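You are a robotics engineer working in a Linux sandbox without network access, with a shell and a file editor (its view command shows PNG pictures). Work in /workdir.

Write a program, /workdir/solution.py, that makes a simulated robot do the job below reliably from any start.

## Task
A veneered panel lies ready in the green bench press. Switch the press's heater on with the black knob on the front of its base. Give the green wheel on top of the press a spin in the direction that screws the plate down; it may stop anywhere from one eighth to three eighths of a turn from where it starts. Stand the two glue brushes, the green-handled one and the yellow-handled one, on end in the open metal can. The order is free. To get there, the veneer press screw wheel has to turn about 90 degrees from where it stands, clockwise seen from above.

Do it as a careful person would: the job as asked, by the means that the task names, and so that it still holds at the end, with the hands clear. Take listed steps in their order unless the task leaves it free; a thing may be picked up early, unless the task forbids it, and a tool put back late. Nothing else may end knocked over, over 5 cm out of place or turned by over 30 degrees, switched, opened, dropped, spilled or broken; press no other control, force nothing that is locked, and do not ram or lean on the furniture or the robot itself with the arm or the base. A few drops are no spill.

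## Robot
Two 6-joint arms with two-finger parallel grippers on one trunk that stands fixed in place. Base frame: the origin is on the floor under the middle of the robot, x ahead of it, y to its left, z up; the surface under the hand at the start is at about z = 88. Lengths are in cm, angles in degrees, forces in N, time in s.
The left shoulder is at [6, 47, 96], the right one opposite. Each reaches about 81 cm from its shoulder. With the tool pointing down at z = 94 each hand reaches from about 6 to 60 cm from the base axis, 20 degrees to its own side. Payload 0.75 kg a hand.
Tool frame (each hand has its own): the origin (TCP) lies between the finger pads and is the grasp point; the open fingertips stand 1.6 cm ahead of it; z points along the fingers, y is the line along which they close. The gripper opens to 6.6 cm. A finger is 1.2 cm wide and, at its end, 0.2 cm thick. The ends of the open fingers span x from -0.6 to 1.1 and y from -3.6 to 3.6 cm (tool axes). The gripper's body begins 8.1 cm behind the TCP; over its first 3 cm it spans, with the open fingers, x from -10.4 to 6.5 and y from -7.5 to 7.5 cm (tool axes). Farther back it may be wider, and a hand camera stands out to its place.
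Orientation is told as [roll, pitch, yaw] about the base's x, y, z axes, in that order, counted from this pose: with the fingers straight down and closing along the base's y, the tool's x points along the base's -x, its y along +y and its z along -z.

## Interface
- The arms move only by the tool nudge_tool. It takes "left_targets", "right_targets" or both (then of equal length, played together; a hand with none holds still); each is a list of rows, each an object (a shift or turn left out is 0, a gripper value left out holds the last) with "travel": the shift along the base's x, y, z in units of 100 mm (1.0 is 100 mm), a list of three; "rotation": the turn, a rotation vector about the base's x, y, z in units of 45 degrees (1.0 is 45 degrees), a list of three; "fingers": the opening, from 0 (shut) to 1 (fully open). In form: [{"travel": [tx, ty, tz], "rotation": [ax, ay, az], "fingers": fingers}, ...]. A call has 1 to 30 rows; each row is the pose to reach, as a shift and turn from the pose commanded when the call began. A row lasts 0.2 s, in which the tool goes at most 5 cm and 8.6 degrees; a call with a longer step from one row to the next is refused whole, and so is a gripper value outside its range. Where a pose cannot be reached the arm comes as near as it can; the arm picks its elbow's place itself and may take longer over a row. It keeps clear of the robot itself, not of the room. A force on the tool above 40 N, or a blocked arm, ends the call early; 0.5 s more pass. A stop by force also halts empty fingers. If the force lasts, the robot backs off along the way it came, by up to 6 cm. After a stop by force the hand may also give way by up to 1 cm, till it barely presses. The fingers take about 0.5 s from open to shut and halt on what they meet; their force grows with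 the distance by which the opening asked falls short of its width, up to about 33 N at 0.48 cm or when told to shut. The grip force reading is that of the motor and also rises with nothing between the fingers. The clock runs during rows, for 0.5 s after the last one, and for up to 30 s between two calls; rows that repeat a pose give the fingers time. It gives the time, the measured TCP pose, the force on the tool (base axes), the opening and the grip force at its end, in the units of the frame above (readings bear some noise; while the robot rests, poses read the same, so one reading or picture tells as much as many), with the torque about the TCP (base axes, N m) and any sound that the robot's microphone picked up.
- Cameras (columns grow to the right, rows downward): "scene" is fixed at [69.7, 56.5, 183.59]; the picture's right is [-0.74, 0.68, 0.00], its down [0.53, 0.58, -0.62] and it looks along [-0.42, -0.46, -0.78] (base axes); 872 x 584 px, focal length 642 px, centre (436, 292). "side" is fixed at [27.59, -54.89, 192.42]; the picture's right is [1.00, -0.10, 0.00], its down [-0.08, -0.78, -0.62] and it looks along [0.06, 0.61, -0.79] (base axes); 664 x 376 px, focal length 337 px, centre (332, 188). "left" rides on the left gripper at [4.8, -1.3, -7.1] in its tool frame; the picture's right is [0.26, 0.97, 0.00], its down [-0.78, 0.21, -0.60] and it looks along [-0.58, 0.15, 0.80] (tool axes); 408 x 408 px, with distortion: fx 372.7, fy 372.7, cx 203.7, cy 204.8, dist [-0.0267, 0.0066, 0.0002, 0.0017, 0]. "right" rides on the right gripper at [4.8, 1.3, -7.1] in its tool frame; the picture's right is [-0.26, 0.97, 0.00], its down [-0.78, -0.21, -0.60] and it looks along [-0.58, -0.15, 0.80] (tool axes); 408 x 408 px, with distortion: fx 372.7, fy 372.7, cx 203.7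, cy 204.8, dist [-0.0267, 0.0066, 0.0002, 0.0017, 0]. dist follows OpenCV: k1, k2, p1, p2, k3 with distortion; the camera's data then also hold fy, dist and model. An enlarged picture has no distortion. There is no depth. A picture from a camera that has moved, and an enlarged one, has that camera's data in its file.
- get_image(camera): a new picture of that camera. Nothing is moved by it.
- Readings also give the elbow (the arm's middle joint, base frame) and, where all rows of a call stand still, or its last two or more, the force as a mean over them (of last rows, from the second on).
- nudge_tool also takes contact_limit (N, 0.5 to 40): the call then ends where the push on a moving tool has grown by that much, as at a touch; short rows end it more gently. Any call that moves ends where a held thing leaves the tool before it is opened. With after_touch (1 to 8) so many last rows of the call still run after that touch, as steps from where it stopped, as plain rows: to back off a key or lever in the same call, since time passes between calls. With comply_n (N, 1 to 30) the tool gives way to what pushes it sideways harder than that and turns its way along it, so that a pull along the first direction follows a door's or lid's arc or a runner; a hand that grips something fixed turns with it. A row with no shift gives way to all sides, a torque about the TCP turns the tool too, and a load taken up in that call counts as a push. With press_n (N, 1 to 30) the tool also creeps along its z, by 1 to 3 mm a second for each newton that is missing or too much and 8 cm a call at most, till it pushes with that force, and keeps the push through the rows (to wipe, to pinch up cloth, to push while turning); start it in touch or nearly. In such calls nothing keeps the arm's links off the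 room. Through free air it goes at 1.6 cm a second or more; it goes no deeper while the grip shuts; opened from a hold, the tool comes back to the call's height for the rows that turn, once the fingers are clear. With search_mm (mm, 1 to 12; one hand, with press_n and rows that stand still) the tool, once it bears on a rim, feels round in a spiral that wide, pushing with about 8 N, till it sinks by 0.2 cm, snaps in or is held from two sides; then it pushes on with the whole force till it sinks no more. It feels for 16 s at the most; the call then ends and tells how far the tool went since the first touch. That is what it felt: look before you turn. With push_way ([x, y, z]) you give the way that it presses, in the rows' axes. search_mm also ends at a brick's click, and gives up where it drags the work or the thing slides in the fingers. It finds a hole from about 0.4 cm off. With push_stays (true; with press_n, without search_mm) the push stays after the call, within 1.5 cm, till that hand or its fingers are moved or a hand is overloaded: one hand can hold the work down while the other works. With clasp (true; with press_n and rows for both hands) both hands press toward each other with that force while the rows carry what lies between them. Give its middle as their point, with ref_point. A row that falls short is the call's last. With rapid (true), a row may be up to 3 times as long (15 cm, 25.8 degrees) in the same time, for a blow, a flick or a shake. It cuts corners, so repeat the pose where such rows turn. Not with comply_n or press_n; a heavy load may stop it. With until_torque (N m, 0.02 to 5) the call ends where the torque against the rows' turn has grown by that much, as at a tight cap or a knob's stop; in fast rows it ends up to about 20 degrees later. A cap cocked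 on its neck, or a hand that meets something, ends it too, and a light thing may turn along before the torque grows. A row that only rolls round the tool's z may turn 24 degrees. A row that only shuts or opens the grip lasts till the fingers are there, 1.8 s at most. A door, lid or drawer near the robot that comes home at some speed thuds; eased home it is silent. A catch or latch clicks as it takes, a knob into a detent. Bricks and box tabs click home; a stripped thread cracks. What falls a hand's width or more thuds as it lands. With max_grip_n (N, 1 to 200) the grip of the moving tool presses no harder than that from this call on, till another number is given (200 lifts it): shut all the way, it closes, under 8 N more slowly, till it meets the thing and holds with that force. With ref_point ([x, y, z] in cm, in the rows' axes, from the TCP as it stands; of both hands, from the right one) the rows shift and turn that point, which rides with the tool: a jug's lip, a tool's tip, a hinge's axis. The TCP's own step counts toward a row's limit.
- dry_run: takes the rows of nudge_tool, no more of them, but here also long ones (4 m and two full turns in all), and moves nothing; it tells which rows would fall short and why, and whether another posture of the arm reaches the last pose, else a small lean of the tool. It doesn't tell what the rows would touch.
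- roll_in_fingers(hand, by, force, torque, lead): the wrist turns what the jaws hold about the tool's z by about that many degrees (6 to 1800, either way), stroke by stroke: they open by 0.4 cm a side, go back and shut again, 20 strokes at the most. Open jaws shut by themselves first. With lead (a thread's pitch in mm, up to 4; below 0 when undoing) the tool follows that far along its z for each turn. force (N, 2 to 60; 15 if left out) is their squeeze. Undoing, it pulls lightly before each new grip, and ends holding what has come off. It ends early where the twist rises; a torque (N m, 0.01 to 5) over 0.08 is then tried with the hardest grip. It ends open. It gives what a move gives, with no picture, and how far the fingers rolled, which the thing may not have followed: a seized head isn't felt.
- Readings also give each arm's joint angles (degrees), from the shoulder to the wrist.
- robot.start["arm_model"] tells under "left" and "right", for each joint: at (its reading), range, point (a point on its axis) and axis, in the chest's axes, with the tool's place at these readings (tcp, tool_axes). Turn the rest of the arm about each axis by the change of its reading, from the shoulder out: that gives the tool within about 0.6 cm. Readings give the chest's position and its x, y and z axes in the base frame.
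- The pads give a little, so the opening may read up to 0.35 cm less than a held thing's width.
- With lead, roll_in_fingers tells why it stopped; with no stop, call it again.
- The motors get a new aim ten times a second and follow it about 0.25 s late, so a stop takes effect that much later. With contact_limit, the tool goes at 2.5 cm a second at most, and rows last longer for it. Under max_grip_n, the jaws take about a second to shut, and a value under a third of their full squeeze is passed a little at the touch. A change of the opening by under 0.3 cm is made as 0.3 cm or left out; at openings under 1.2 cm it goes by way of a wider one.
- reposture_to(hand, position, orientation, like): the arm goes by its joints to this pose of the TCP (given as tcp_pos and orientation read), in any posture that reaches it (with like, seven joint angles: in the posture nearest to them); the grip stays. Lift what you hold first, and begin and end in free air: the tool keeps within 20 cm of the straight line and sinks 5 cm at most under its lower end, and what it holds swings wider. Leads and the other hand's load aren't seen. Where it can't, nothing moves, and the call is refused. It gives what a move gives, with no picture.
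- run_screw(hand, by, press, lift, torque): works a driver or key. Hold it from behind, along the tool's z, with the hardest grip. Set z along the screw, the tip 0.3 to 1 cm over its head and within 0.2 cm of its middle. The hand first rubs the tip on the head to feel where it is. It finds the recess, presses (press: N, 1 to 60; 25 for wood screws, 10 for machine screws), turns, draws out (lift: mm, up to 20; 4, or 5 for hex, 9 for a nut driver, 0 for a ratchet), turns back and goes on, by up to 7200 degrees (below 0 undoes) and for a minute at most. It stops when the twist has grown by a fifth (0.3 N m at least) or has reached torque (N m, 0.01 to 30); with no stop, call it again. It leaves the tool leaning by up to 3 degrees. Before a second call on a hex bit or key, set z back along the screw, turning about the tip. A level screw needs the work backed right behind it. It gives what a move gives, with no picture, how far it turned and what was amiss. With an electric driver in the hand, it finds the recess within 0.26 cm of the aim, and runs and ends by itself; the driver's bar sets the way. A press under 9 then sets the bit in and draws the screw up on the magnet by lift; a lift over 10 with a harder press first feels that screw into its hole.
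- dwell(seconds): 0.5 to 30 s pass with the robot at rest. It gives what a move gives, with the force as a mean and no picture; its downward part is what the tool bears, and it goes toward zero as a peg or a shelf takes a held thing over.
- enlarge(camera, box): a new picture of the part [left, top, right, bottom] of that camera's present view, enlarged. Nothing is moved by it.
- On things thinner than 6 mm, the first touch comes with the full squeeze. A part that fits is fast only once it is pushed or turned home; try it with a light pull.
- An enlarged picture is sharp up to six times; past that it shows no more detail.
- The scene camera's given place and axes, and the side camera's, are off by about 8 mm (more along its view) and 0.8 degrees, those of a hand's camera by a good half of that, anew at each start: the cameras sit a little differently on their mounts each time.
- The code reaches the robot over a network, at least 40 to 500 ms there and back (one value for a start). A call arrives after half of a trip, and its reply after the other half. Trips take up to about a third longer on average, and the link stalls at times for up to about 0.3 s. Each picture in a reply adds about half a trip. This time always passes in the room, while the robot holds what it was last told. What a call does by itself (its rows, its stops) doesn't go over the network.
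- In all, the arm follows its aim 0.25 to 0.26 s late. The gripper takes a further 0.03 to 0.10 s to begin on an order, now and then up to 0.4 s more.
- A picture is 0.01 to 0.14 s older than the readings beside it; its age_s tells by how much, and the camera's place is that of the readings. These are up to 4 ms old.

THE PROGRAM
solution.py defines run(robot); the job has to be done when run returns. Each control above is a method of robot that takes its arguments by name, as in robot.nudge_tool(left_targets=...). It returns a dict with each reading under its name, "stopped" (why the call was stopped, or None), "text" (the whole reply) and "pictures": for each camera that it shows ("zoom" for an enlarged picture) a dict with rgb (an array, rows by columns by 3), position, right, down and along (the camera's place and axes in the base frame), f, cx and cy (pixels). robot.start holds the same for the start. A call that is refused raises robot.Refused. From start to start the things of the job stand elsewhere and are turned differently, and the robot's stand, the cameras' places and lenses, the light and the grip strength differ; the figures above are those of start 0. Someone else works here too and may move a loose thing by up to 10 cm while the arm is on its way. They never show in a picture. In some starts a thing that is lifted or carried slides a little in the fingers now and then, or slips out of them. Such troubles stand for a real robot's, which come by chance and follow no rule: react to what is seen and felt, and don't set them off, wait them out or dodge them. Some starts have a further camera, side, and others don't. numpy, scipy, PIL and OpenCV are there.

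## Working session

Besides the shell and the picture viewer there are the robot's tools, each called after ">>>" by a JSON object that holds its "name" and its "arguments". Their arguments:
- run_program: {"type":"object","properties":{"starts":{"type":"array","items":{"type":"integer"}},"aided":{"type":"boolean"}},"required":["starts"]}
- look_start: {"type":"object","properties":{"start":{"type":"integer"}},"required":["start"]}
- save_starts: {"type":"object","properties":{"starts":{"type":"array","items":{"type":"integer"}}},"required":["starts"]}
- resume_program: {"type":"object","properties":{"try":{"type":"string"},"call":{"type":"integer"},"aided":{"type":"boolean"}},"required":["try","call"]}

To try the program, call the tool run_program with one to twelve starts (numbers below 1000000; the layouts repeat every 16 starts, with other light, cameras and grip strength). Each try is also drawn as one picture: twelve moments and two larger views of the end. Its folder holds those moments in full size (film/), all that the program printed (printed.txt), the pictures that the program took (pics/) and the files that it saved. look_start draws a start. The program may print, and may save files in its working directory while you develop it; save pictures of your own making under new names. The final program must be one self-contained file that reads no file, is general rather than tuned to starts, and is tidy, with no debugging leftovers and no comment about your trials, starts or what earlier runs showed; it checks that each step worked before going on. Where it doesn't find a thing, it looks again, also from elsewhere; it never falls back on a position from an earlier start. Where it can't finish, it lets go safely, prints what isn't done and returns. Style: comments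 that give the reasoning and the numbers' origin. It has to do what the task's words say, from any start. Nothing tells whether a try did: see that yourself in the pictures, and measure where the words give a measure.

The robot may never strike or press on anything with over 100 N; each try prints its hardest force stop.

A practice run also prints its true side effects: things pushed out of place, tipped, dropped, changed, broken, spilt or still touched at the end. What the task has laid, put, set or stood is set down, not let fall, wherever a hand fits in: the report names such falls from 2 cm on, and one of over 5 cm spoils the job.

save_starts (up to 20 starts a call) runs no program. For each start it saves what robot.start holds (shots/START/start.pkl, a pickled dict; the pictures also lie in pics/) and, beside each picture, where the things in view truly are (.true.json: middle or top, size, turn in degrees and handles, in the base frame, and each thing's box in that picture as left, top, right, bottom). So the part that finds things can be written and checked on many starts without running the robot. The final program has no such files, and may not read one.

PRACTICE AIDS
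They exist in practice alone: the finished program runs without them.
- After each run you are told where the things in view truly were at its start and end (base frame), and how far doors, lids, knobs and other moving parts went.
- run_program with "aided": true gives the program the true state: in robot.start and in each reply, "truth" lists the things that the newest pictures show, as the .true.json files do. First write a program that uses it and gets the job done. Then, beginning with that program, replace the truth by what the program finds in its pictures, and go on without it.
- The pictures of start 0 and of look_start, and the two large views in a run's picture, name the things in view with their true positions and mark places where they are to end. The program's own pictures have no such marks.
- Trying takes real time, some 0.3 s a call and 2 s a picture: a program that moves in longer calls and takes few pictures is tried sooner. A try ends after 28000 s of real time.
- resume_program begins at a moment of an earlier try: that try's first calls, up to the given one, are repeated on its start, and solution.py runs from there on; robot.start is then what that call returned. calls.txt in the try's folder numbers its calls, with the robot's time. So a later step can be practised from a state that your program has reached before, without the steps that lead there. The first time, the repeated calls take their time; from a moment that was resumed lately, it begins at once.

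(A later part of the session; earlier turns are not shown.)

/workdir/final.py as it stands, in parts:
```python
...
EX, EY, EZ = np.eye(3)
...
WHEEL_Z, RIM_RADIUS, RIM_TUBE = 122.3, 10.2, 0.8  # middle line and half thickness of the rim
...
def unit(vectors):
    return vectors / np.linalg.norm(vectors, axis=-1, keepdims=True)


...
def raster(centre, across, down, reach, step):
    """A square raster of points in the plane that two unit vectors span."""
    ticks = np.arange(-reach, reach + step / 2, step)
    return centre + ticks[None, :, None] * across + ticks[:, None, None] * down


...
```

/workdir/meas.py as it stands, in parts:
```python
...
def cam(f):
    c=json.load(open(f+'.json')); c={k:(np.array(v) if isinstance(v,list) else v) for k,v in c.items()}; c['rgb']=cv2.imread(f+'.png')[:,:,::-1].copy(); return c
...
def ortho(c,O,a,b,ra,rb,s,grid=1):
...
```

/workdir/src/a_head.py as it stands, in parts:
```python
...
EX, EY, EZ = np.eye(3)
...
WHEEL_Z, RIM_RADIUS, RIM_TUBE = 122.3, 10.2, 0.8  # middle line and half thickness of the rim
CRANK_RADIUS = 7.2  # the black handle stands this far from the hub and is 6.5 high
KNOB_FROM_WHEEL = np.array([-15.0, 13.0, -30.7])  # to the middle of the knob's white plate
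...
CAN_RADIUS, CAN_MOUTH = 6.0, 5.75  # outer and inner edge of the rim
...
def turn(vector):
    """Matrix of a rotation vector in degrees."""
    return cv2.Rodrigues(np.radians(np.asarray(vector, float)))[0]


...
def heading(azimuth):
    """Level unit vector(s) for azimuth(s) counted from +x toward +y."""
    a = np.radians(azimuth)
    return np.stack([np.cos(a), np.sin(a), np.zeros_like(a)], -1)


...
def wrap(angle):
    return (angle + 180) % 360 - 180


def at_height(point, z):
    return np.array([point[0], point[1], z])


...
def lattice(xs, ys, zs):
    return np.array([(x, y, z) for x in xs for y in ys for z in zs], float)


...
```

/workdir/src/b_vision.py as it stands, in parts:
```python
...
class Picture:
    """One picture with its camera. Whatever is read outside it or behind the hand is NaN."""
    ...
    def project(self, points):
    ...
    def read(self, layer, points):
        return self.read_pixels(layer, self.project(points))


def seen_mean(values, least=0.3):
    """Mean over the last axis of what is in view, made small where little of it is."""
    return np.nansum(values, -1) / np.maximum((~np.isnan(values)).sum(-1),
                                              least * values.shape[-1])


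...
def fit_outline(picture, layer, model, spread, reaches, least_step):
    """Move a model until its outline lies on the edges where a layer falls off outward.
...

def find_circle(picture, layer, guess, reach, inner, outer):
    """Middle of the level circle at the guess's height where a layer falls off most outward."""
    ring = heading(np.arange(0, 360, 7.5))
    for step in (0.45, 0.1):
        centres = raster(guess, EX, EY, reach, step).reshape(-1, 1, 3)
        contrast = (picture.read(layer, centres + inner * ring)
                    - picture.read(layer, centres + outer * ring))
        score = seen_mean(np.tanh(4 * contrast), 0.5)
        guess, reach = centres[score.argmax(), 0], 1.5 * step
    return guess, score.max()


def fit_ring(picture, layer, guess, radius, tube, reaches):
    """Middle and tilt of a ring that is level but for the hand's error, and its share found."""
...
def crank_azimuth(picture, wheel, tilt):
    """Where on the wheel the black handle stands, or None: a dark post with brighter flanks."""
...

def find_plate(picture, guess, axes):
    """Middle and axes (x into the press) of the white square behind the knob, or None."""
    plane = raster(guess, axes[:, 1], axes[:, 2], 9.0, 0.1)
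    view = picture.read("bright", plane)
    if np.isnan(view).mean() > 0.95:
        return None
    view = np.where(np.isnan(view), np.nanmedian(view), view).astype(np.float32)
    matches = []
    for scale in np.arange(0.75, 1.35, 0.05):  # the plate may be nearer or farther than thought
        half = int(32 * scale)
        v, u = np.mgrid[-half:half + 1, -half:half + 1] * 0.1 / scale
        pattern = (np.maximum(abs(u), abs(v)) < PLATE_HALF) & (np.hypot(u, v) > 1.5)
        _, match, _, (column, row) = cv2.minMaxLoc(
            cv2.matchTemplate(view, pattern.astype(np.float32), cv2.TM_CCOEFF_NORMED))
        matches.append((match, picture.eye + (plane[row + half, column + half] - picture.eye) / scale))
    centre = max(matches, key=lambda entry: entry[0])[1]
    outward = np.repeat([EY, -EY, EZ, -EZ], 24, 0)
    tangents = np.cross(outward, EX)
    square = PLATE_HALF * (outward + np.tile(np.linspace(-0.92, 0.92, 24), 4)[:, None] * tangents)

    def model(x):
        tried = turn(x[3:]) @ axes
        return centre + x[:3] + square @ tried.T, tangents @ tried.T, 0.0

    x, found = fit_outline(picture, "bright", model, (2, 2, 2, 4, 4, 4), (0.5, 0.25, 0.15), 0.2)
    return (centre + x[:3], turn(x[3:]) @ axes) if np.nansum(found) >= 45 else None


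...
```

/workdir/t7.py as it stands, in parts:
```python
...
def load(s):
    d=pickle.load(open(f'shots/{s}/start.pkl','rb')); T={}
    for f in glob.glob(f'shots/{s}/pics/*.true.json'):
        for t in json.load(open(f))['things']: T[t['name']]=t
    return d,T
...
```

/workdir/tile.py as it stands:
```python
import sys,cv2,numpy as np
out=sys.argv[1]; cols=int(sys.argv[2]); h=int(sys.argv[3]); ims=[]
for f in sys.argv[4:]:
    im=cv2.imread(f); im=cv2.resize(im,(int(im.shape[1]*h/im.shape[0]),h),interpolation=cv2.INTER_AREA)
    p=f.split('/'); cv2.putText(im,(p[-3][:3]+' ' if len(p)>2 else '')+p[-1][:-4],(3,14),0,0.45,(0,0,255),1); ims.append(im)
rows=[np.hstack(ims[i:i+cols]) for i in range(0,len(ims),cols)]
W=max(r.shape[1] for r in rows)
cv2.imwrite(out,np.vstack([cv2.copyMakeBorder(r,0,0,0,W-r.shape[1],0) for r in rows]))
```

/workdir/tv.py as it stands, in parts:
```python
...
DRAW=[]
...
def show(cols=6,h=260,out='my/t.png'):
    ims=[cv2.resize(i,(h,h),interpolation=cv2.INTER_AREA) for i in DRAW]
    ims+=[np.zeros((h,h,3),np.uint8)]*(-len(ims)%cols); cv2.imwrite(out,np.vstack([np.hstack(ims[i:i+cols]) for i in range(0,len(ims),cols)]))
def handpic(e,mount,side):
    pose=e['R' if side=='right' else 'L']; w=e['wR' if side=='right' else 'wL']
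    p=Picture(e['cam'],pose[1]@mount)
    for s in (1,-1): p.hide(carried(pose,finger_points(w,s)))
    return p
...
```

```bash
cd /workdir && wc -l src/*.py; cut -c1-210 runs/012_start0/trace.txt
```

```text
  124 src/a_head.py
  301 src/b_vision.py
  231 src/c_arm.py
  172 src/d_job.py
  251 src/e_brush.py
   59 src/z_dev.py
 1138 total
  camera_shift -> [-0.62 -0.33 1.1 ]
  camera_shift -> [ 0.14 -0.21 0.66]
#1 pic scene [('g' [33.9 -11.6 88.6] 105.0 0) ('b' [45.0 -8.0 93.5] 0.0 0) ('h' [35.7 -27.2 88.6] 7.0 0)]
#2 pic side 
  spot_things -> (([ 63.05, 23.1 , 122.3 ]), ([45. , -7.4, 99. ]))
#3 travel l t4 n10 p [ 40.15 31.43 127.94] F [ 4 -1 -5] w 6.59 q [ 28 -22 85 -8 62  8] 
#4 pic left 
  camera_shift -> [-0.65 -0.31 1.09]
  find_wheel -> [ 65.31 21.91 122.67]| x [-3.34 1.28] on 42/54
  crank_azimuth -> 309.5276836876663
Traceback (most recent call last):
 File "solution.py", line 1136, in run
  try: _run(Proxy(robot))
     ~~~~^^^^^^^^^^^^^^
 File "solution.py", line 1073, in run
  if "w" in PARTS: turn_wheel(left, room)
           ~~~~~~~~~~^^^^^^^^^^^^
 File "solution.py", line 741, in turn_wheel
  crank_stroke(arm, room, crank, 90 - wrap(first - crank))
  ~~~~~~~~~~~~^^^^^^^^^^^^^^^^^^^^^^^^^^^^^^^^^^^^^^^^^^^^
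 File "solution.py", line 726, in crank_stroke
  raise Trouble("the wheel's handle is out of reach")
<run_path>.Trouble: the wheel's handle is out of reach
```

```bash
cd /workdir && grep -E "find_wheel|crank|shift" runs/012_start9/trace.txt | head; python3 tile.py my/t.png 4 380 runs/012_start0/fit*.jpg $(ls runs/012_start9/fit*.jpg | head -3)
```

```text
  camera_shift -> [ 0.31 0.09 -0.53]
  camera_shift -> [0.13 0.33 0.66]
  camera_shift -> [ 0.27 0.09 -0.5 ]
  find_wheel -> [ 64.18 29.13 121.7 ]| x [-0.69 8.85] on 27/72
  crank_azimuth -> 291.36022292845
  camera_shift -> [ 0.27 0.09 -0.49]
  find_wheel -> [ 59.93 31.99 122.74]| x [-1.5  9.31] on 27/72
  crank_azimuth -> 282.2204345054766
  find_wheel -> [ 59.59 34.85 123.11]| x [-2.21 8.99] on 25/71
  crank_azimuth -> 264.3086938001194
```

View /workdir/my/t.png

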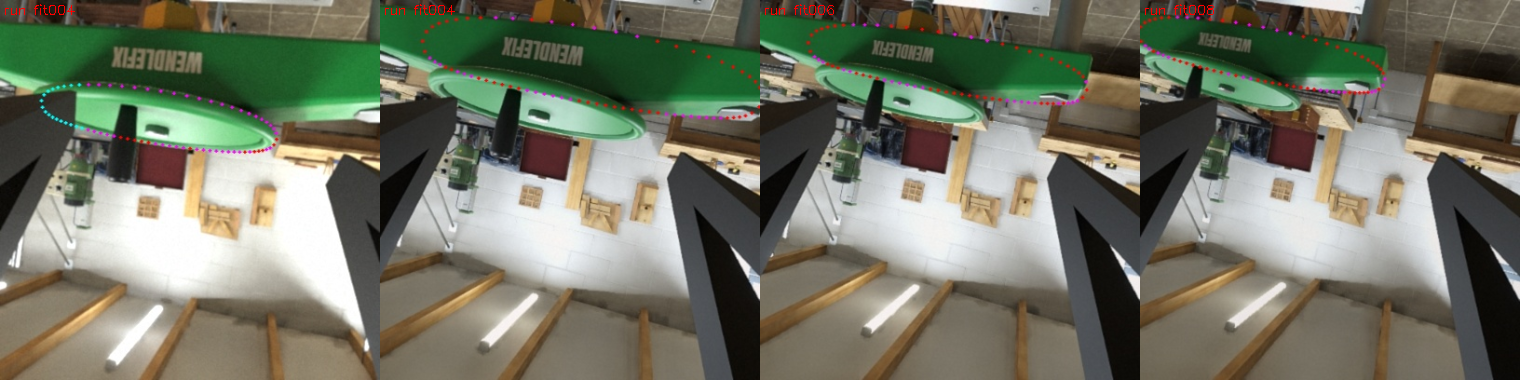

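```bash
cd /workdir && cat > t8.py <<'E'
exec(open('tv.py').read())
import meas
c=meas.cam('runs/002_start2/pics/002_zoom'); p=Picture(c)
W,s=find_circle(p,'green',np.array([73,23,WHEEL_Z]),6,10.4,11.9); W,tilt,f=fit_ring(p,'green',W,RIM_RADIUS,RIM_TUBE,(1.2,.7,.4)); print(W,s,np.nansum(f),crank_azimuth(p,W,tilt))
H=W+[-7.2,0,0]; a=unit(np.cross(H-p.eye,EZ))
ims=[meas.ortho(c,H,a,-EZ,(-3,3),(-9,2),40)]
LOG,mount=pickle.load(open('runs/010_start8/log.pkl','rb'))
for e in LOG[:3]:
    q=handpic(e,mount,'left'); H=np.array([65.8,23,122.3]); a=unit(np.cross(H-q.eye,EZ))
    G=raster(H+3.5*EZ,a,-EZ,5.49,.025); u=q.project(G).astype(np.float32); im=cv2.remap(e['cam']['rgb'][:,:,::-1],u,None,cv2.INTER_LINEAR)[:440,80:360].copy()
    for x in range(20,280,40):
        for y in range(0,440,40): cv2.circle(im,(x,y),2,(255,0,255),-1)
    ims.append(im)
ims.append(cv2.resize(DRAW[-1],(440,440)))
cv2.imwrite('my/t.png',np.hstack([i[:440] for i in ims]))
E
python3 t8.py
```

```text
[ 75.67  26.42 121.09] 0.7150483131408691 55.0 177.3868135607727
```

View /workdir/my/t.png

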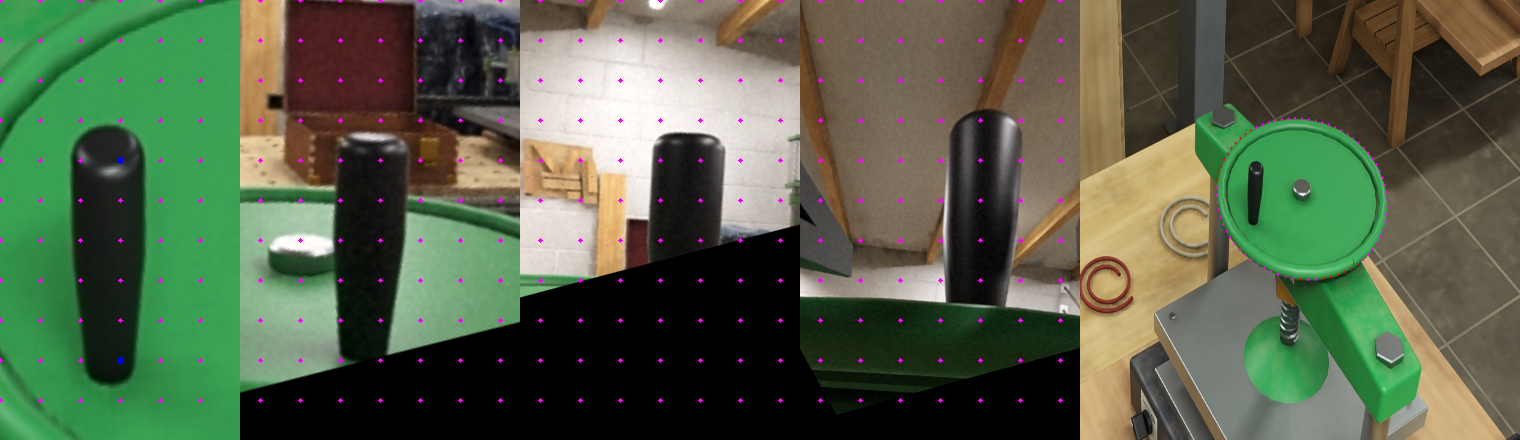

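```bash
cd /workdir/src && python3 - <<'E'
s=open('b_vision.py').read()
a=s.index('def find_circle'); b=s.index('def find_plate')
s=s[:a]+'''def best_shift(picture, layer, inside, outside, shifts):
    """The shift of a pattern at which a layer is higher inside than outside at most points."""
    contrast = (picture.read(layer, inside + shifts[:, None])
                - picture.read(layer, outside + shifts[:, None]))
    score = seen_mean(np.tanh(4 * contrast), 0.5)
    return shifts[score.argmax()], score.max()


def find_circle(picture, layer, guess, reach, inner, outer):
    """Middle and score of the best level circle at the guess's height."""
    ring = heading(np.arange(0, 360, 7.5))
    for step in (0.45, 0.1):
        centres = raster(guess, EX, EY, reach, step).reshape(-1, 3)
        guess, score = best_shift(picture, layer, inner * ring, outer * ring, centres)
        reach = 1.5 * step
    return guess, score


def fit_ring(picture, layer, guess, radius, tube, error):
    """Middle of a ring that looks level but for the camera's error, and what shows of it."""
    angles = np.arange(0, 360, 5.0)

    def model(x):
        tilt = turn([x[3], x[4], 0]).T
        return guess + x[:3] + radius * heading(angles) @ tilt, heading(angles + 90) @ tilt, tube

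    x, found = fit_outline(picture, layer, model, (3, 3, error / 2, error, error),
                           (1.2, 0.7, 0.4, 0.3), 0.15)
    return guess + x[:3], found


# --------------------------------------------------------------------- the things in pictures

def find_can(picture, guess, reach):
    """Middle of the can's mouth, a dark disc inside a bright rim, or None."""
    centre, _ = find_circle(picture, "dark", guess, reach, CAN_MOUTH - 0.6, CAN_MOUTH + 0.25)
    centre, found = fit_ring(picture, "dark", centre, CAN_MOUTH, 0.0, 3.0)
    return centre if seen_mean(found, 0.35) > 0.7 else None


def find_wheel(picture):
    """Middle of the wheel and the azimuth of its handle in a fixed camera's picture, or None."""
    centre, score = find_circle(picture, "green", np.array([55.0, 5.0, WHEEL_Z]), 38,
                                RIM_RADIUS + 0.2, RIM_RADIUS + 1.7)
    if score < 0.3:
        return None
    centre, _ = fit_ring(picture, "green", centre, RIM_RADIUS, RIM_TUBE, 1.0)
    # The handle is a dark post with brighter flanks.
    angles = np.arange(0.0, 360.0)
    posts = (centre + CRANK_RADIUS * heading(angles)[:, None]
             + np.linspace(0.6, CRANK_HEIGHT - 0.3, 10)[:, None] * EZ)
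    across = unit(np.cross(posts - picture.eye, EZ))
    left, inner_left, inner_right, right = (picture.read("bright", posts + out * across)
                                            for out in (-1.4, -0.35, 0.35, 1.4))
    score = seen_mean(np.tanh(2 * np.minimum(left - inner_left, right - inner_right)), 0.8)
    if score.max() < 0.3:
        return None
    apart = wrap(angles - angles[score.argmax()])
    weights = np.clip(score - 0.7 * score.max(), 0, None) * (abs(apart) < 25)
    return centre, angles[score.argmax()] + weights @ apart / weights.sum()


def find_crank(picture, guess, reach):
    """Foot of the wheel's handle as the hand sees it from the side, or None."""
    heights = np.linspace(0.7, CRANK_HEIGHT - 0.6, 12)
    radii = np.interp(heights, (0, 3.2), (0.6, 0.9))  # it is slimmer at the foot
    left = unit(np.cross(EZ, guess - picture.eye))
    ends = np.array([-0.3, 0.0, 0.3])[:, None] * left
    post = np.concatenate([heights[:, None] * EZ, heights[:, None] * EZ,
                           CRANK_HEIGHT * EZ + ends, ends])
    counts = (12, 12, 3, 3)
    outward = np.repeat([left, -left, EZ, -EZ], counts, 0)
    radius = np.r_[radii, radii, np.full(6, 0.1)]
    edge = post + radius[:, None] * outward
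    ticks = np.arange(-reach, reach + 0.1, 0.3)
    shifts = lattice(ticks[::4], ticks, ticks) @ np.array([np.cross(left, EZ), left, EZ])
    foot, _ = best_shift(picture, "dark", edge - 0.35 * outward, edge + 0.35 * outward, guess + shifts)

    def model(x):
        lean = turn(x[3] * np.cross(left, EZ)).T
        return foot + x[:3] + post @ lean, np.repeat([-EZ, EZ, left, -left], counts, 0) @ lean, radius

    x, found = fit_outline(picture, "dark", model, (2, 2, 2, 4), (0.6, 0.4, 0.25), 0.2)
    return foot + x[:3] if seen_mean(found, 0.5) > 0.7 else None


'''+s[b:]
open('b_vision.py','w').write(s)
s=open('a_head.py').read()
s=s.replace("CRANK_RADIUS = 7.2  # the black handle stands this far from the hub and is 6.5 high","CRANK_RADIUS, CRANK_HEIGHT = 7.2, 5.5  # the wheel's black handle: from the hub, over the rim")
open('a_head.py','w').write(s)
E
cd .. && cat > t8.py <<'E'
exec(open('tv.py').read())
import meas,glob,json
o=[]
for s in sorted(map(int,(x.split('/')[1] for x in glob.glob('shots/*')))):
    d=pickle.load(open(f'shots/{s}/start.pkl','rb')); W=[t for t in json.load(open(glob.glob(f'shots/{s}/pics/*scene.true.json')[0]))['things'] if 'wheel' in t['name']][0]['pivot']
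    r=[find_wheel(Picture(d['pictures'][c])) for c in ('scene','side')]; o.append([[*(x[0]-at_height(W,WHEEL_Z)),x[1]] if x else [np.nan]*4 for x in r])
o=np.array(o); print(np.nanmean(o,0),np.nanstd(o,0),np.nanmax(abs(o-np.nanmean(o,0)),0),np.isnan(o[...,0]).sum(0),sep='\n')
DRAW.clear()
for run in sorted(glob.glob('runs/009*')+glob.glob('runs/010*')):
    LOG,mount=pickle.load(open(run+'/log.pkl','rb')); r=[find_wheel(Picture(e['cam'])) for e in LOG if e['name'] in('scene','side')]; print(run,[x and round(180-x[1]) for x in r])
DRAW.clear()
for s,W in ((8,[73,23]),(11,[68,28]),(15,[63,18])):
    LOG,mount=pickle.load(open(f'runs/010_start{s}/log.pkl','rb')); H=at_height(W,WHEEL_Z)-7.2*EX
    for e in LOG[:3]:
        r=find_crank(handpic(e,mount,'left'),H,5); print(s,e['tag'],None if r is None else r-H,np.nansum(fit_outline.last[1]),(~np.isnan(fit_outline.last[1])).sum())
for s,W in ((0,[63,23]),(9,[73,23])):
    e=pickle.load(open(f'runs/012_start{s}/log.pkl','rb'))[0]; H=at_height(W,WHEEL_Z)-7.2*EX
    r=find_crank(Picture(e['data'],e['pose'][1]@e['shift']),H,5); print(s,None if r is None else r-H,np.nansum(fit_outline.last[1]))
show()
E
python3 t8.py
```

```text
[[  0.22   0.51  -1.95 178.58]
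 [  0.14   0.12  -1.56 180.16]]
[[1.12 2.3  0.94 5.41]
 [0.64 1.94 0.61 5.8 ]]
[[ 2.72  3.68  2.35 10.58]
 [ 1.59  3.56  1.58 12.23]]
[0 0]
runs/009_start11 [28, 33, 33, 32]
runs/009_start15 [44, 51, 49, 48]
runs/009_start8 [24, 47, 48, 47]
runs/010_start11 [None, None, None, 88, 86]
runs/010_start15 [None, None, None, 89, 88]
runs/010_start8 [None, None, 82, 82, 83]
8 w0 [ 0.98  0.17 -0.26] 28.0 28
8 w1 [ 0.16 -0.52  0.12] 16.0 16
8 w3 None 18.0 30
11 w0 [ 0.69 -0.41 -0.36] 24.0 24
11 w1 [0.68 0.58 0.03] 19.0 20
11 w3 None 17.0 30
15 w0 [1.2  0.02 0.43] 28.0 28
15 w1 [-0.17 -0.26  0.51] 20.0 22
15 w3 None 20.0 30
0 [ 1.29 -1.25  0.73] 27.0
9 [ 1.64 -0.66  0.32] 27.0
```

View /workdir/my/t.png

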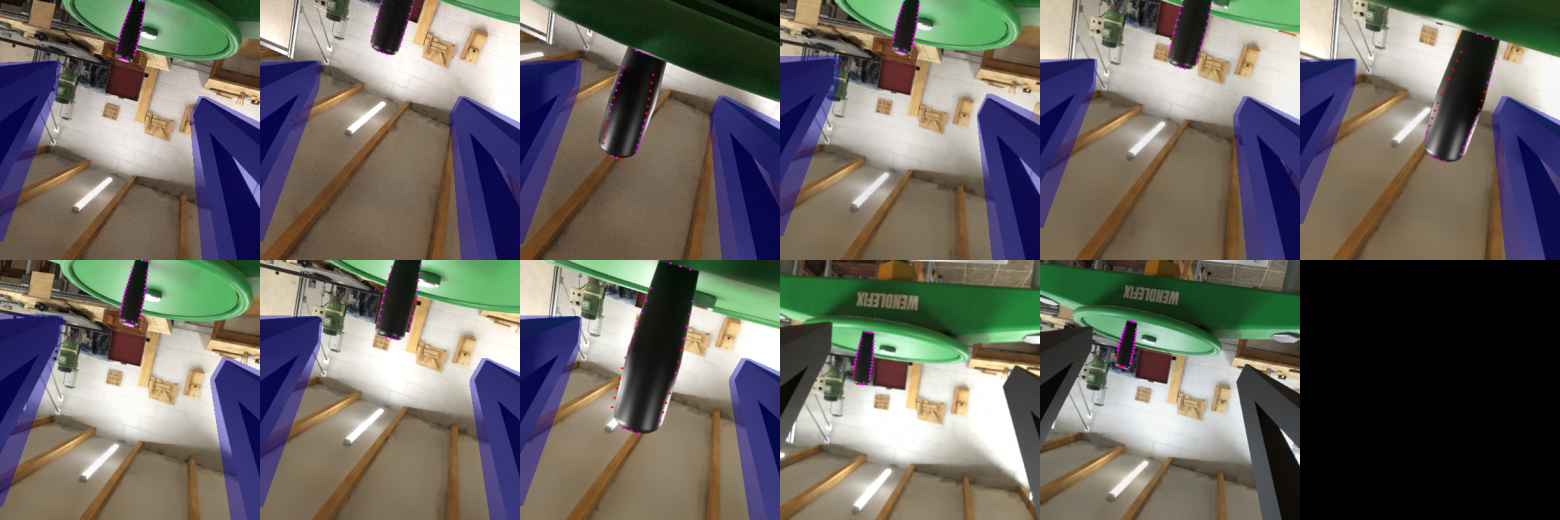

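```bash
cd /workdir && ls && cat mk.sh && wc -l src/*.py && cat src/a_head.py
```

```text
__pycache__
crop.py
e1.py
e2.py
e3.py
e4.py
e5.py
e6.py
final.py
kin.py
lib0.py
lib1.py
meas.py
mk.sh
mont.py
my
pics
plan1.py
runs
shots
solution.py
src
start0
summ.py
t1.py
t2.py
t3.py
t4.py
t5.py
t6.py
t7.py
t8.py
tile.py
tv.py
vis1.py
vis2.py
vis3.py
#!/bin/bash
cd /workdir; cat src/[a-y]_*.py > final.py
if [ "$1" = final ]; then cp final.py solution.py; else cat final.py src/z_dev.py > solution.py; echo "PARTS='${1:-wkb}'" >> solution.py; fi
python3 -m py_compile solution.py && wc -l solution.py
  124 src/a_head.py
  324 src/b_vision.py
  231 src/c_arm.py
  172 src/d_job.py
  251 src/e_brush.py
   59 src/z_dev.py
 1161 total
"""Turn the veneer press's wheel, switch its heater on and stand two glue brushes in the can.

The fixed cameras are a few centimetres off at the bench, and the hand lies up to 2 cm and
6 degrees from where its motors read it. So the fixed cameras only tell where to look. Each
grasp is aimed with the hand's own camera, from nearly the posture of the grasp, where the same
error lies on camera and fingers and drops out. Heights are found by touch.

Lengths are in cm, angles in degrees. A pose is (place of the TCP, matrix of the tool's axes).
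"""
import functools
from collections import namedtuple

import cv2
import numpy as np

EX, EY, EZ = np.eye(3)
BENCH = 88.0  # from the task

# Sizes of the things, measured in enlarged pictures.
WHEEL_Z, RIM_RADIUS, RIM_TUBE = 122.3, 10.2, 0.8  # middle line and half thickness of the rim
CRANK_RADIUS, CRANK_HEIGHT = 7.2, 5.5  # the wheel's black handle: from the hub, over the rim
KNOB_FROM_WHEEL = np.array([-15.0, 13.0, -30.7])  # to the middle of the knob's white plate
PLATE_HALF = 2.5
KNOB_FRONT = 2.45  # the knob's bar stands out this far from the plate
KNOB_ON = 45.0  # the pointer stands at -45 for off and at its stop, +45, for on
CAN_RADIUS, CAN_MOUTH = 6.0, 5.75  # outer and inner edge of the rim
CAN_FLOOR, CAN_TOP = BENCH + 0.5, BENCH + 11.0
BRUSH_LENGTH, HANDLE_LENGTH = 19.5, 13.0  # then 3 cm of ferrule and 3.5 cm of bristles
BRUSH_Z = BENCH + 0.6  # axis of a lying brush
HANDLE_HALF = {"green": 0.70, "yellow": 0.75}


class Trouble(Exception):
    """An attempt cannot go on; the text tells why."""


# ---------------------------------------------------------------------------------- geometry

def turn(vector):
    """Matrix of a rotation vector in degrees."""
    return cv2.Rodrigues(np.radians(np.asarray(vector, float)))[0]


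def turn_between(start, end):
    """Rotation vector, in degrees, that takes one set of axes to another."""
    return np.degrees(cv2.Rodrigues(end @ start.T)[0].ravel())


def unit(vectors):
    return vectors / np.linalg.norm(vectors, axis=-1, keepdims=True)


def heading(azimuth):
    """Level unit vector(s) for azimuth(s) counted from +x toward +y."""
    a = np.radians(azimuth)
    return np.stack([np.cos(a), np.sin(a), np.zeros_like(a)], -1)


def azimuth_of(vector):
    return np.degrees(np.arctan2(vector[1], vector[0]))


def wrap(angle):
    return (angle + 180) % 360 - 180


def at_height(point, z):
    return np.array([point[0], point[1], z])


def level_distance(a, b):
    return np.hypot(a[0] - b[0], a[1] - b[1])


def tool_axes(azimuth, tilt):
    """Fingers tilted from straight down toward an azimuth, the camera on their near side."""
    return turn(EZ * azimuth) @ turn(-EY * tilt) @ np.diag([-1.0, 1.0, -1.0])


def carried(pose, points):
    """Base-frame places of points that are given in the tool frame."""
    return pose[0] + points @ pose[1].T


def shifted(pose, by):
    return pose[0] + by, pose[1]


def lattice(xs, ys, zs):
    return np.array([(x, y, z) for x in xs for y in ys for z in zs], float)


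def raster(centre, across, down, reach, step):
    """A square raster of points in the plane that two unit vectors span."""
    ticks = np.arange(-reach, reach + step / 2, step)
    return centre + ticks[None, :, None] * across + ticks[:, None, None] * down


# ------------------------------------------------------------------------- shape of the hand

# Sections of a finger as (z, x from, x to, thickness), and the hull of rail, camera, motor
# and wrist: from the task's figures and from pictures of the hand.
FINGER = ((1.6, -0.2, 0.85, 0.15), (-0.5, -0.9, 1.3, 0.95), (-2.5, -1.5, 1.9, 1.8),
          (-5.0, -2.4, 2.7, 2.6))
HAND_BODY = np.concatenate([
    lattice((-1.8, 2.0), np.linspace(-7.5, 7.5, 7), (-8.1, -10.8)),
    lattice((4.8, 6.5), (-2.5, 0.0, 2.5), (-7.0, -9.0)),
    lattice((-10.4,), (-2.2, 2.2), (-9.5,)), lattice((-11.8,), (-2.2, 2.2), (-12.0,)),
    lattice((-7.0,), (-2.2, 2.2), (-11.3, -14.0)),
    lattice((-4.0, 3.0), (-3.5, 3.5), (-14.0, -18.0, -22.0))])
FULLY_OPEN = 6.6
PAD = np.array([0.3, 0.0, 1.1])  # middle of the fingertips' pads


def finger_points(opening, side):
    return np.array([(x, side * (opening / 2 + out), z) for z, x0, x1, thickness in FINGER
                     for x in (x0, x1) for out in (0.0, thickness)])


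@functools.lru_cache(None)
def hand_points(opening):
    return np.concatenate([finger_points(opening, 1), finger_points(opening, -1), HAND_BODY])
```

```bash
cd /workdir && cat src/b_vision.py
```

```text
# ---------------------------------------------------------------------------------- pictures

class Picture:
    """One picture with its camera. Whatever is read outside it or behind the hand is NaN."""

    def __init__(self, data, shift=0.0):
        self.data = data
        self.eye = np.asarray(data["position"], float) + shift
        self.axes = np.array([data["right"], data["down"], data["along"]], float)
        # In logarithms, exposure and colour cast only add constants, which contrasts cancel.
        rgb = np.asarray(data["rgb"], np.float32)
        red, green, blue = np.moveaxis(np.log(rgb + 15), -1, 0)
        bright = np.log(rgb.mean(2) + 20)
        self.layers = {"bright": bright, "dark": -bright,
                       "green": green - np.maximum(red, blue),
                       "yellow": np.minimum(red, green) - blue,
                       "warm": red - blue}

    def project(self, points):
        data = self.data
        local = (points - self.eye) @ self.axes.T
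        depth = np.where(local[..., 2] > 0.5, local[..., 2], np.nan)
        x, y = local[..., 0] / depth, local[..., 1] / depth
        if data.get("dist") is not None:
            k1, k2, p1, p2, k3 = data["dist"]
            r = np.minimum(x * x + y * y, 1.0)  # the polynomial folds back far outside the view
            radial = 1 + r * (k1 + r * (k2 + r * k3))
            x, y = (x * radial + 2 * p1 * x * y + p2 * (r + 2 * x * x),
                    y * radial + p1 * (r + 2 * y * y) + 2 * p2 * x * y)
        focal_y = data.get("fy") or data["f"]
        return np.stack([data["cx"] + data["f"] * x, data["cy"] + focal_y * y], -1) - 0.5

    def hide(self, points):
        """Blank what lies behind the convex hull of some points."""
        pixels = self.project(points)
        hull = cv2.convexHull(pixels[~np.isnan(pixels[:, 0])].round().astype(np.int32))
        mask = np.zeros(self.layers["bright"].shape, np.uint8)
        cv2.fillConvexPoly(mask, hull, 1)
        mask = cv2.dilate(mask, np.ones((9, 9), np.uint8)) > 0
        for layer in self.layers.values():
            layer[mask] = np.nan

    def read_pixels(self, layer, pixels):
        rows = np.nan_to_num(pixels, nan=-9.0).astype(np.float32).reshape(-1, pixels.shape[-2], 2)
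        values = cv2.remap(self.layers[layer], rows, None, cv2.INTER_LINEAR,
                           borderMode=cv2.BORDER_CONSTANT, borderValue=float("nan"))
        return values.reshape(pixels.shape[:-1])

    def read(self, layer, points):
        return self.read_pixels(layer, self.project(points))


def seen_mean(values, least=0.3):
    """Mean over the last axis of what is in view, made small where little of it is."""
    return np.nansum(values, -1) / np.maximum((~np.isnan(values)).sum(-1),
                                              least * values.shape[-1])


def camera_shift(views):
    """How far a hand camera sits from its given place, in the tool frame.

    Pictures of the open, dark fingers tell it: their edges, moved by the right amount, have
    the brighter side outward all along. Three ever finer rasters are searched.
    """
    tip = np.array([[0.85, 3.45, 1.6], [0.85, 3.3, 1.6], [-0.17, 3.3, 1.6]])
    edges = ((tip[0] + [0.45, 0.78, -2.0], tip[0]), (tip[1], tip[2]),
             (tip[2], tip[2] + [-0.81, 0.23, -2.5]))
    points = np.concatenate([np.linspace(a, b, 14)[1:-1] for a, b in edges])
    ways = np.repeat([unit(b - a) for a, b in edges], 12, 0)
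    points, ways = np.r_[points, points * [1, -1, 1]], np.r_[ways, -ways * [1, -1, 1]]
    shift = np.zeros(3)
    for reach, count, gap in ((1.0, 21, 4.0), (0.12, 13, 1.5), (0.02, 7, 1.5)):
        ticks = np.linspace(-reach, reach, count)
        score = 0.0
        for picture, pose in views:
            tried = shift + lattice(ticks, ticks, 2 * ticks) @ views[0][0].axes @ views[0][1][1]
            along = (picture.project(carried(pose, points + 0.05 * ways))
                     - picture.project(carried(pose, points)))
            inward = unit(along[:, ::-1] * [1, -1]) * gap
            pixels = picture.project(carried(pose, points - tried[:, None]))
            contrast = (picture.read_pixels("bright", pixels - inward)
                        - picture.read_pixels("bright", pixels + inward))
            score = score + np.tanh(np.nan_to_num(contrast)).mean(1)
        shift = tried[score.argmax()]
    return shift


def fit_outline(picture, layer, model, spread, reaches, least_step):
    """Move a model until its outline lies on the edges where a layer falls off outward.

    model(x) gives points on the middle line of the thing's edge, their tangents (anticlockwise
    as seen) and the edge's radius. x starts at zero and is drawn back to it by `spread`, its
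    standard deviations. Each round looks `reach` cm to both sides of the outline.
    Returns x and, for each point, 1 if it lies on an edge, 0 if not, NaN if it is out of view.
    """
    def outline(x):
        points, tangents, radius = model(x)
        outward = unit(np.cross(points - picture.eye, tangents))
        return points + np.reshape(radius, (-1, 1)) * outward, outward

    spread = np.asarray(spread, float)
    x = np.zeros(len(spread))
    ticks = np.linspace(-1, 1, 41)
    for reach in reaches:
        points, outward = outline(x)
        pixels = picture.project(points)
        normal = picture.project(points + np.reshape(reach, (-1, 1)) * outward) - pixels
        span = np.maximum(np.linalg.norm(normal, axis=1), 5.0)
        normal = np.nan_to_num(unit(normal))
        profile = picture.read_pixels(
            layer, pixels[:, None] + ticks[:, None] * (normal * span[:, None])[:, None])
        steps = np.nan_to_num(profile[:, :-8] - profile[:, 8:])
        peak = steps.max(1, keepdims=True)
        near_peak = abs(np.arange(33) - steps.argmax(1)[:, None]) < 8
        weights = np.clip(steps - 0.6 * peak, 0, None) * near_peak + 1e-9
        edges = pixels + normal * (span * (weights @ ticks[4:-4]) / weights.sum(1))[:, None]
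        in_view = ~np.isnan(profile[:, 16:25]).any(1)
        used = in_view & (peak[:, 0] > least_step)

        def misses(trial):
            return np.nan_to_num(((picture.project(outline(trial)[0]) - edges) * normal).sum(1))

        for _ in range(5):  # Gauss-Newton; far-off edges belong to other things and count less
            miss = misses(x)
            slopes = np.stack([misses(x + d) - miss for d in np.diag(spread) * 1e-3]) * 1e3
            trust = used / (1 + (miss / np.nan_to_num(0.2 * span, nan=1.0)) ** 2)
            x = x - spread * np.linalg.solve((slopes * trust) @ slopes.T + np.eye(len(x)),
                                             (slopes * trust) @ miss + x / spread)
    return x, np.where(in_view, used & (abs(misses(x)) < 2.0), np.nan)


def best_shift(picture, layer, inside, outside, shifts):
    """The shift of a pattern at which a layer is higher inside than outside at most points."""
    contrast = (picture.read(layer, inside + shifts[:, None])
                - picture.read(layer, outside + shifts[:, None]))
    score = seen_mean(np.tanh(4 * contrast), 0.5)
    return shifts[score.argmax()], score.max()


def find_circle(picture, layer, guess, reach, inner, outer):
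    """Middle and score of the best level circle at the guess's height."""
    ring = heading(np.arange(0, 360, 7.5))
    for step in (0.45, 0.1):
        centres = raster(guess, EX, EY, reach, step).reshape(-1, 3)
        guess, score = best_shift(picture, layer, inner * ring, outer * ring, centres)
        reach = 1.5 * step
    return guess, score


def fit_ring(picture, layer, guess, radius, tube, error):
    """Middle of a ring that looks level but for the camera's error, and what shows of it."""
    angles = np.arange(0, 360, 5.0)

    def model(x):
        tilt = turn([x[3], x[4], 0]).T
        return guess + x[:3] + radius * heading(angles) @ tilt, heading(angles + 90) @ tilt, tube

    x, found = fit_outline(picture, layer, model, (3, 3, error / 2, error, error),
                           (1.2, 0.7, 0.4, 0.3), 0.15)
    return guess + x[:3], found


# --------------------------------------------------------------------- the things in pictures

def find_can(picture, guess, reach):
    """Middle of the can's mouth, a dark disc inside a bright rim, or None."""
    centre, _ = find_circle(picture, "dark", guess, reach, CAN_MOUTH - 0.6, CAN_MOUTH + 0.25)
    centre, found = fit_ring(picture, "dark", centre, CAN_MOUTH, 0.0, 3.0)
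    return centre if seen_mean(found, 0.35) > 0.7 else None


def find_wheel(picture):
    """Middle of the wheel and the azimuth of its handle in a fixed camera's picture, or None."""
    centre, score = find_circle(picture, "green", np.array([55.0, 5.0, WHEEL_Z]), 38,
                                RIM_RADIUS + 0.2, RIM_RADIUS + 1.7)
    if score < 0.3:
        return None
    centre, _ = fit_ring(picture, "green", centre, RIM_RADIUS, RIM_TUBE, 1.0)
    # The handle is a dark post with brighter flanks.
    angles = np.arange(0.0, 360.0)
    posts = (centre + CRANK_RADIUS * heading(angles)[:, None]
             + np.linspace(0.6, CRANK_HEIGHT - 0.3, 10)[:, None] * EZ)
    across = unit(np.cross(posts - picture.eye, EZ))
    left, inner_left, inner_right, right = (picture.read("bright", posts + out * across)
                                            for out in (-1.4, -0.35, 0.35, 1.4))
    score = seen_mean(np.tanh(2 * np.minimum(left - inner_left, right - inner_right)), 0.8)
    if score.max() < 0.3:
        return None
    apart = wrap(angles - angles[score.argmax()])
    weights = np.clip(score - 0.7 * score.max(), 0, None) * (abs(apart) < 25)
    return centre, angles[score.argmax()] + weights @ apart / weights.sum()


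def find_crank(picture, guess, reach):
    """Foot of the wheel's handle as the hand sees it from the side, or None."""
    heights = np.linspace(0.7, CRANK_HEIGHT - 0.6, 12)
    radii = np.interp(heights, (0, 3.2), (0.6, 0.9))  # it is slimmer at the foot
    left = unit(np.cross(EZ, guess - picture.eye))
    ends = np.array([-0.3, 0.0, 0.3])[:, None] * left
    post = np.concatenate([heights[:, None] * EZ, heights[:, None] * EZ,
                           CRANK_HEIGHT * EZ + ends, ends])
    counts = (12, 12, 3, 3)
    outward = np.repeat([left, -left, EZ, -EZ], counts, 0)
    radius = np.r_[radii, radii, np.full(6, 0.1)]
    edge = post + radius[:, None] * outward
    ticks = np.arange(-reach, reach + 0.1, 0.3)
    shifts = lattice(ticks[::4], ticks, ticks) @ np.array([np.cross(left, EZ), left, EZ])
    foot, _ = best_shift(picture, "dark", edge - 0.35 * outward, edge + 0.35 * outward, guess + shifts)

    def model(x):
        lean = turn(x[3] * np.cross(left, EZ)).T
        return foot + x[:3] + post @ lean, np.repeat([-EZ, EZ, left, -left], counts, 0) @ lean, radius

    x, found = fit_outline(picture, "dark", model, (2, 2, 2, 4), (0.6, 0.4, 0.25), 0.2)
    return foot + x[:3] if seen_mean(found, 0.5) > 0.7 else None


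def find_plate(picture, guess, axes):
    """Middle and axes (x into the press) of the white square behind the knob, or None."""
    plane = raster(guess, axes[:, 1], axes[:, 2], 9.0, 0.1)
    view = picture.read("bright", plane)
    if np.isnan(view).mean() > 0.95:
        return None
    view = np.where(np.isnan(view), np.nanmedian(view), view).astype(np.float32)
    matches = []
    for scale in np.arange(0.75, 1.35, 0.05):  # the plate may be nearer or farther than thought
        half = int(32 * scale)
        v, u = np.mgrid[-half:half + 1, -half:half + 1] * 0.1 / scale
        pattern = (np.maximum(abs(u), abs(v)) < PLATE_HALF) & (np.hypot(u, v) > 1.5)
        _, match, _, (column, row) = cv2.minMaxLoc(
            cv2.matchTemplate(view, pattern.astype(np.float32), cv2.TM_CCOEFF_NORMED))
        matches.append((match, picture.eye + (plane[row + half, column + half] - picture.eye) / scale))
    centre = max(matches, key=lambda entry: entry[0])[1]
    outward = np.repeat([EY, -EY, EZ, -EZ], 24, 0)
    tangents = np.cross(outward, EX)
    square = PLATE_HALF * (outward + np.tile(np.linspace(-0.92, 0.92, 24), 4)[:, None] * tangents)

    def model(x):
        tried = turn(x[3:]) @ axes
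        return centre + x[:3] + square @ tried.T, tangents @ tried.T, 0.0

    x, found = fit_outline(picture, "bright", model, (2, 2, 2, 4, 4, 4), (0.5, 0.25, 0.15), 0.2)
    return (centre + x[:3], turn(x[3:]) @ axes) if np.nansum(found) >= 45 else None


def pointer_angle(picture, plate, axes):
    """Angle of the white line on the knob's bar, clockwise from straight up, or None."""
    angles = np.arange(-70.0, 71.0)
    way = np.array([turn(axes[:, 0] * angle) @ axes[:, 2] for angle in angles])[:, None]
    line = plate - KNOB_FRONT * axes[:, 0] + np.linspace(0.35, 0.85, 6)[:, None] * way
    aside = 0.27 * np.cross(way, axes[:, 0])
    flanks = (picture.read("bright", line + aside) + picture.read("bright", line - aside)) / 2
    score = seen_mean(picture.read("bright", line) - flanks, 1.0)
    weights = np.clip(score - 0.7 * score.max(), 0, None)
    return weights @ angles / weights.sum() if score.max() > 0.5 else None


Brush = namedtuple("Brush", "centre way")  # way: unit vector from the handle toward the bristles


def brush_points(brush):
    return brush.centre + np.linspace(-0.5, 0.5, 14)[:, None] * BRUSH_LENGTH * brush.way


def spot_brush(picture, colour, guess, reach):
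    """The best strip of a handle's size and colour on the bench, as a rough Brush and a score."""
    step = 0.3
    plane = raster(guess, EX, EY, reach + HANDLE_LENGTH / 2, step)
    view = picture.read(colour, plane)
    in_view = (~np.isnan(view)).astype(np.float32)
    view = np.nan_to_num(view)
    v, u = np.mgrid[-25:26, -25:26] * step
    best = (-np.inf, guess, EX)
    for way in heading(np.arange(0, 180, 4.0)):
        along, across = u * way[0] + v * way[1], v * way[0] - u * way[1]
        means = []
        for offset in (-1.8, 1.8, 0.0):
            strip = (np.clip((HANDLE_LENGTH / 2 - abs(along)) / step + 0.5, 0, 1)
                     * np.clip((0.45 - abs(across - offset)) / step + 0.5, 0, 1))
            strip = (strip / strip.sum()).astype(np.float32)
            total, share = (cv2.filter2D(image, -1, strip, borderType=cv2.BORDER_CONSTANT)
                            for image in (view, in_view))
            means.append(np.where(share > 0.4, total / np.maximum(share, 0.4), np.nan))
        # Weighted by the share in view, the strip does not slip under a finger or off the picture.
        score = np.nan_to_num(means[2] - np.maximum(means[0], means[1])) * (0.7 + 0.3 * share)
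        if score.max() > best[0]:
            best = (score.max(), plane.reshape(-1, 3)[score.argmax()], way)
    score, middle, way = best
    # The ferrule is grey, so it is less warm in colour than the wood beside it.
    beyond = middle + 0.4 * EZ + np.linspace(6.8, 9.2, 9)[:, None] * np.array([[way], [-way]])
    aside = 2.0 * np.cross(EZ, way)
    grey = seen_mean((picture.read("warm", beyond + aside) + picture.read("warm", beyond - aside))
                     / 2 - picture.read("warm", beyond))
    way = way if grey[0] >= grey[1] else -way
    return Brush(middle + (BRUSH_LENGTH - HANDLE_LENGTH) / 2 * way, way), score


def fit_brush(picture, colour, rough):
    """Fit the handle's outline. Returns the Brush, or None, and how many of its ends show."""
    stations = np.linspace(0.8, HANDLE_LENGTH - 0.8, 16) - BRUSH_LENGTH / 2
    offsets = np.array([-0.25, 0.0, 0.25])[:, None]

    def placed(x):
        azimuth = azimuth_of(rough.way) + x[3]
        return Brush(rough.centre + x[:3], unit(heading(azimuth) + EZ * np.radians(x[4])))

    def model(x):
        centre, way = placed(x)
        left = unit(np.cross(EZ, way))
        side = centre + stations[:, None] * way
        butt = centre - (BRUSH_LENGTH / 2 - 0.45) * way + offsets * left
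        neck = centre + (HANDLE_LENGTH - BRUSH_LENGTH / 2) * way + 0.5 * EZ + offsets * left
        counts = (16, 16, 3, 3)
        half = HANDLE_HALF[colour] + x[5]
        return (np.concatenate([side, side, butt, neck]), np.repeat([way, -way, -left, left], counts, 0),
                np.repeat([half, half, 0.55, 0.0], counts))

    reaches = [np.repeat(pair, (32, 6)) for pair in ((1.2, 3.0), (0.7, 1.5), (0.5, 0.6), (0.4, 0.4))]
    x, found = fit_outline(picture, colour, model, (3, 3, 1.5, 10, 3, 0.015), reaches, 0.12)
    ends = [seen_mean(found[32:35], 1.0), seen_mean(found[35:], 1.0)]
    good = seen_mean(found[:32], 0.5) > 0.75
    return (placed(x) if good else None), sum(share > 0.6 for share in ends)
```

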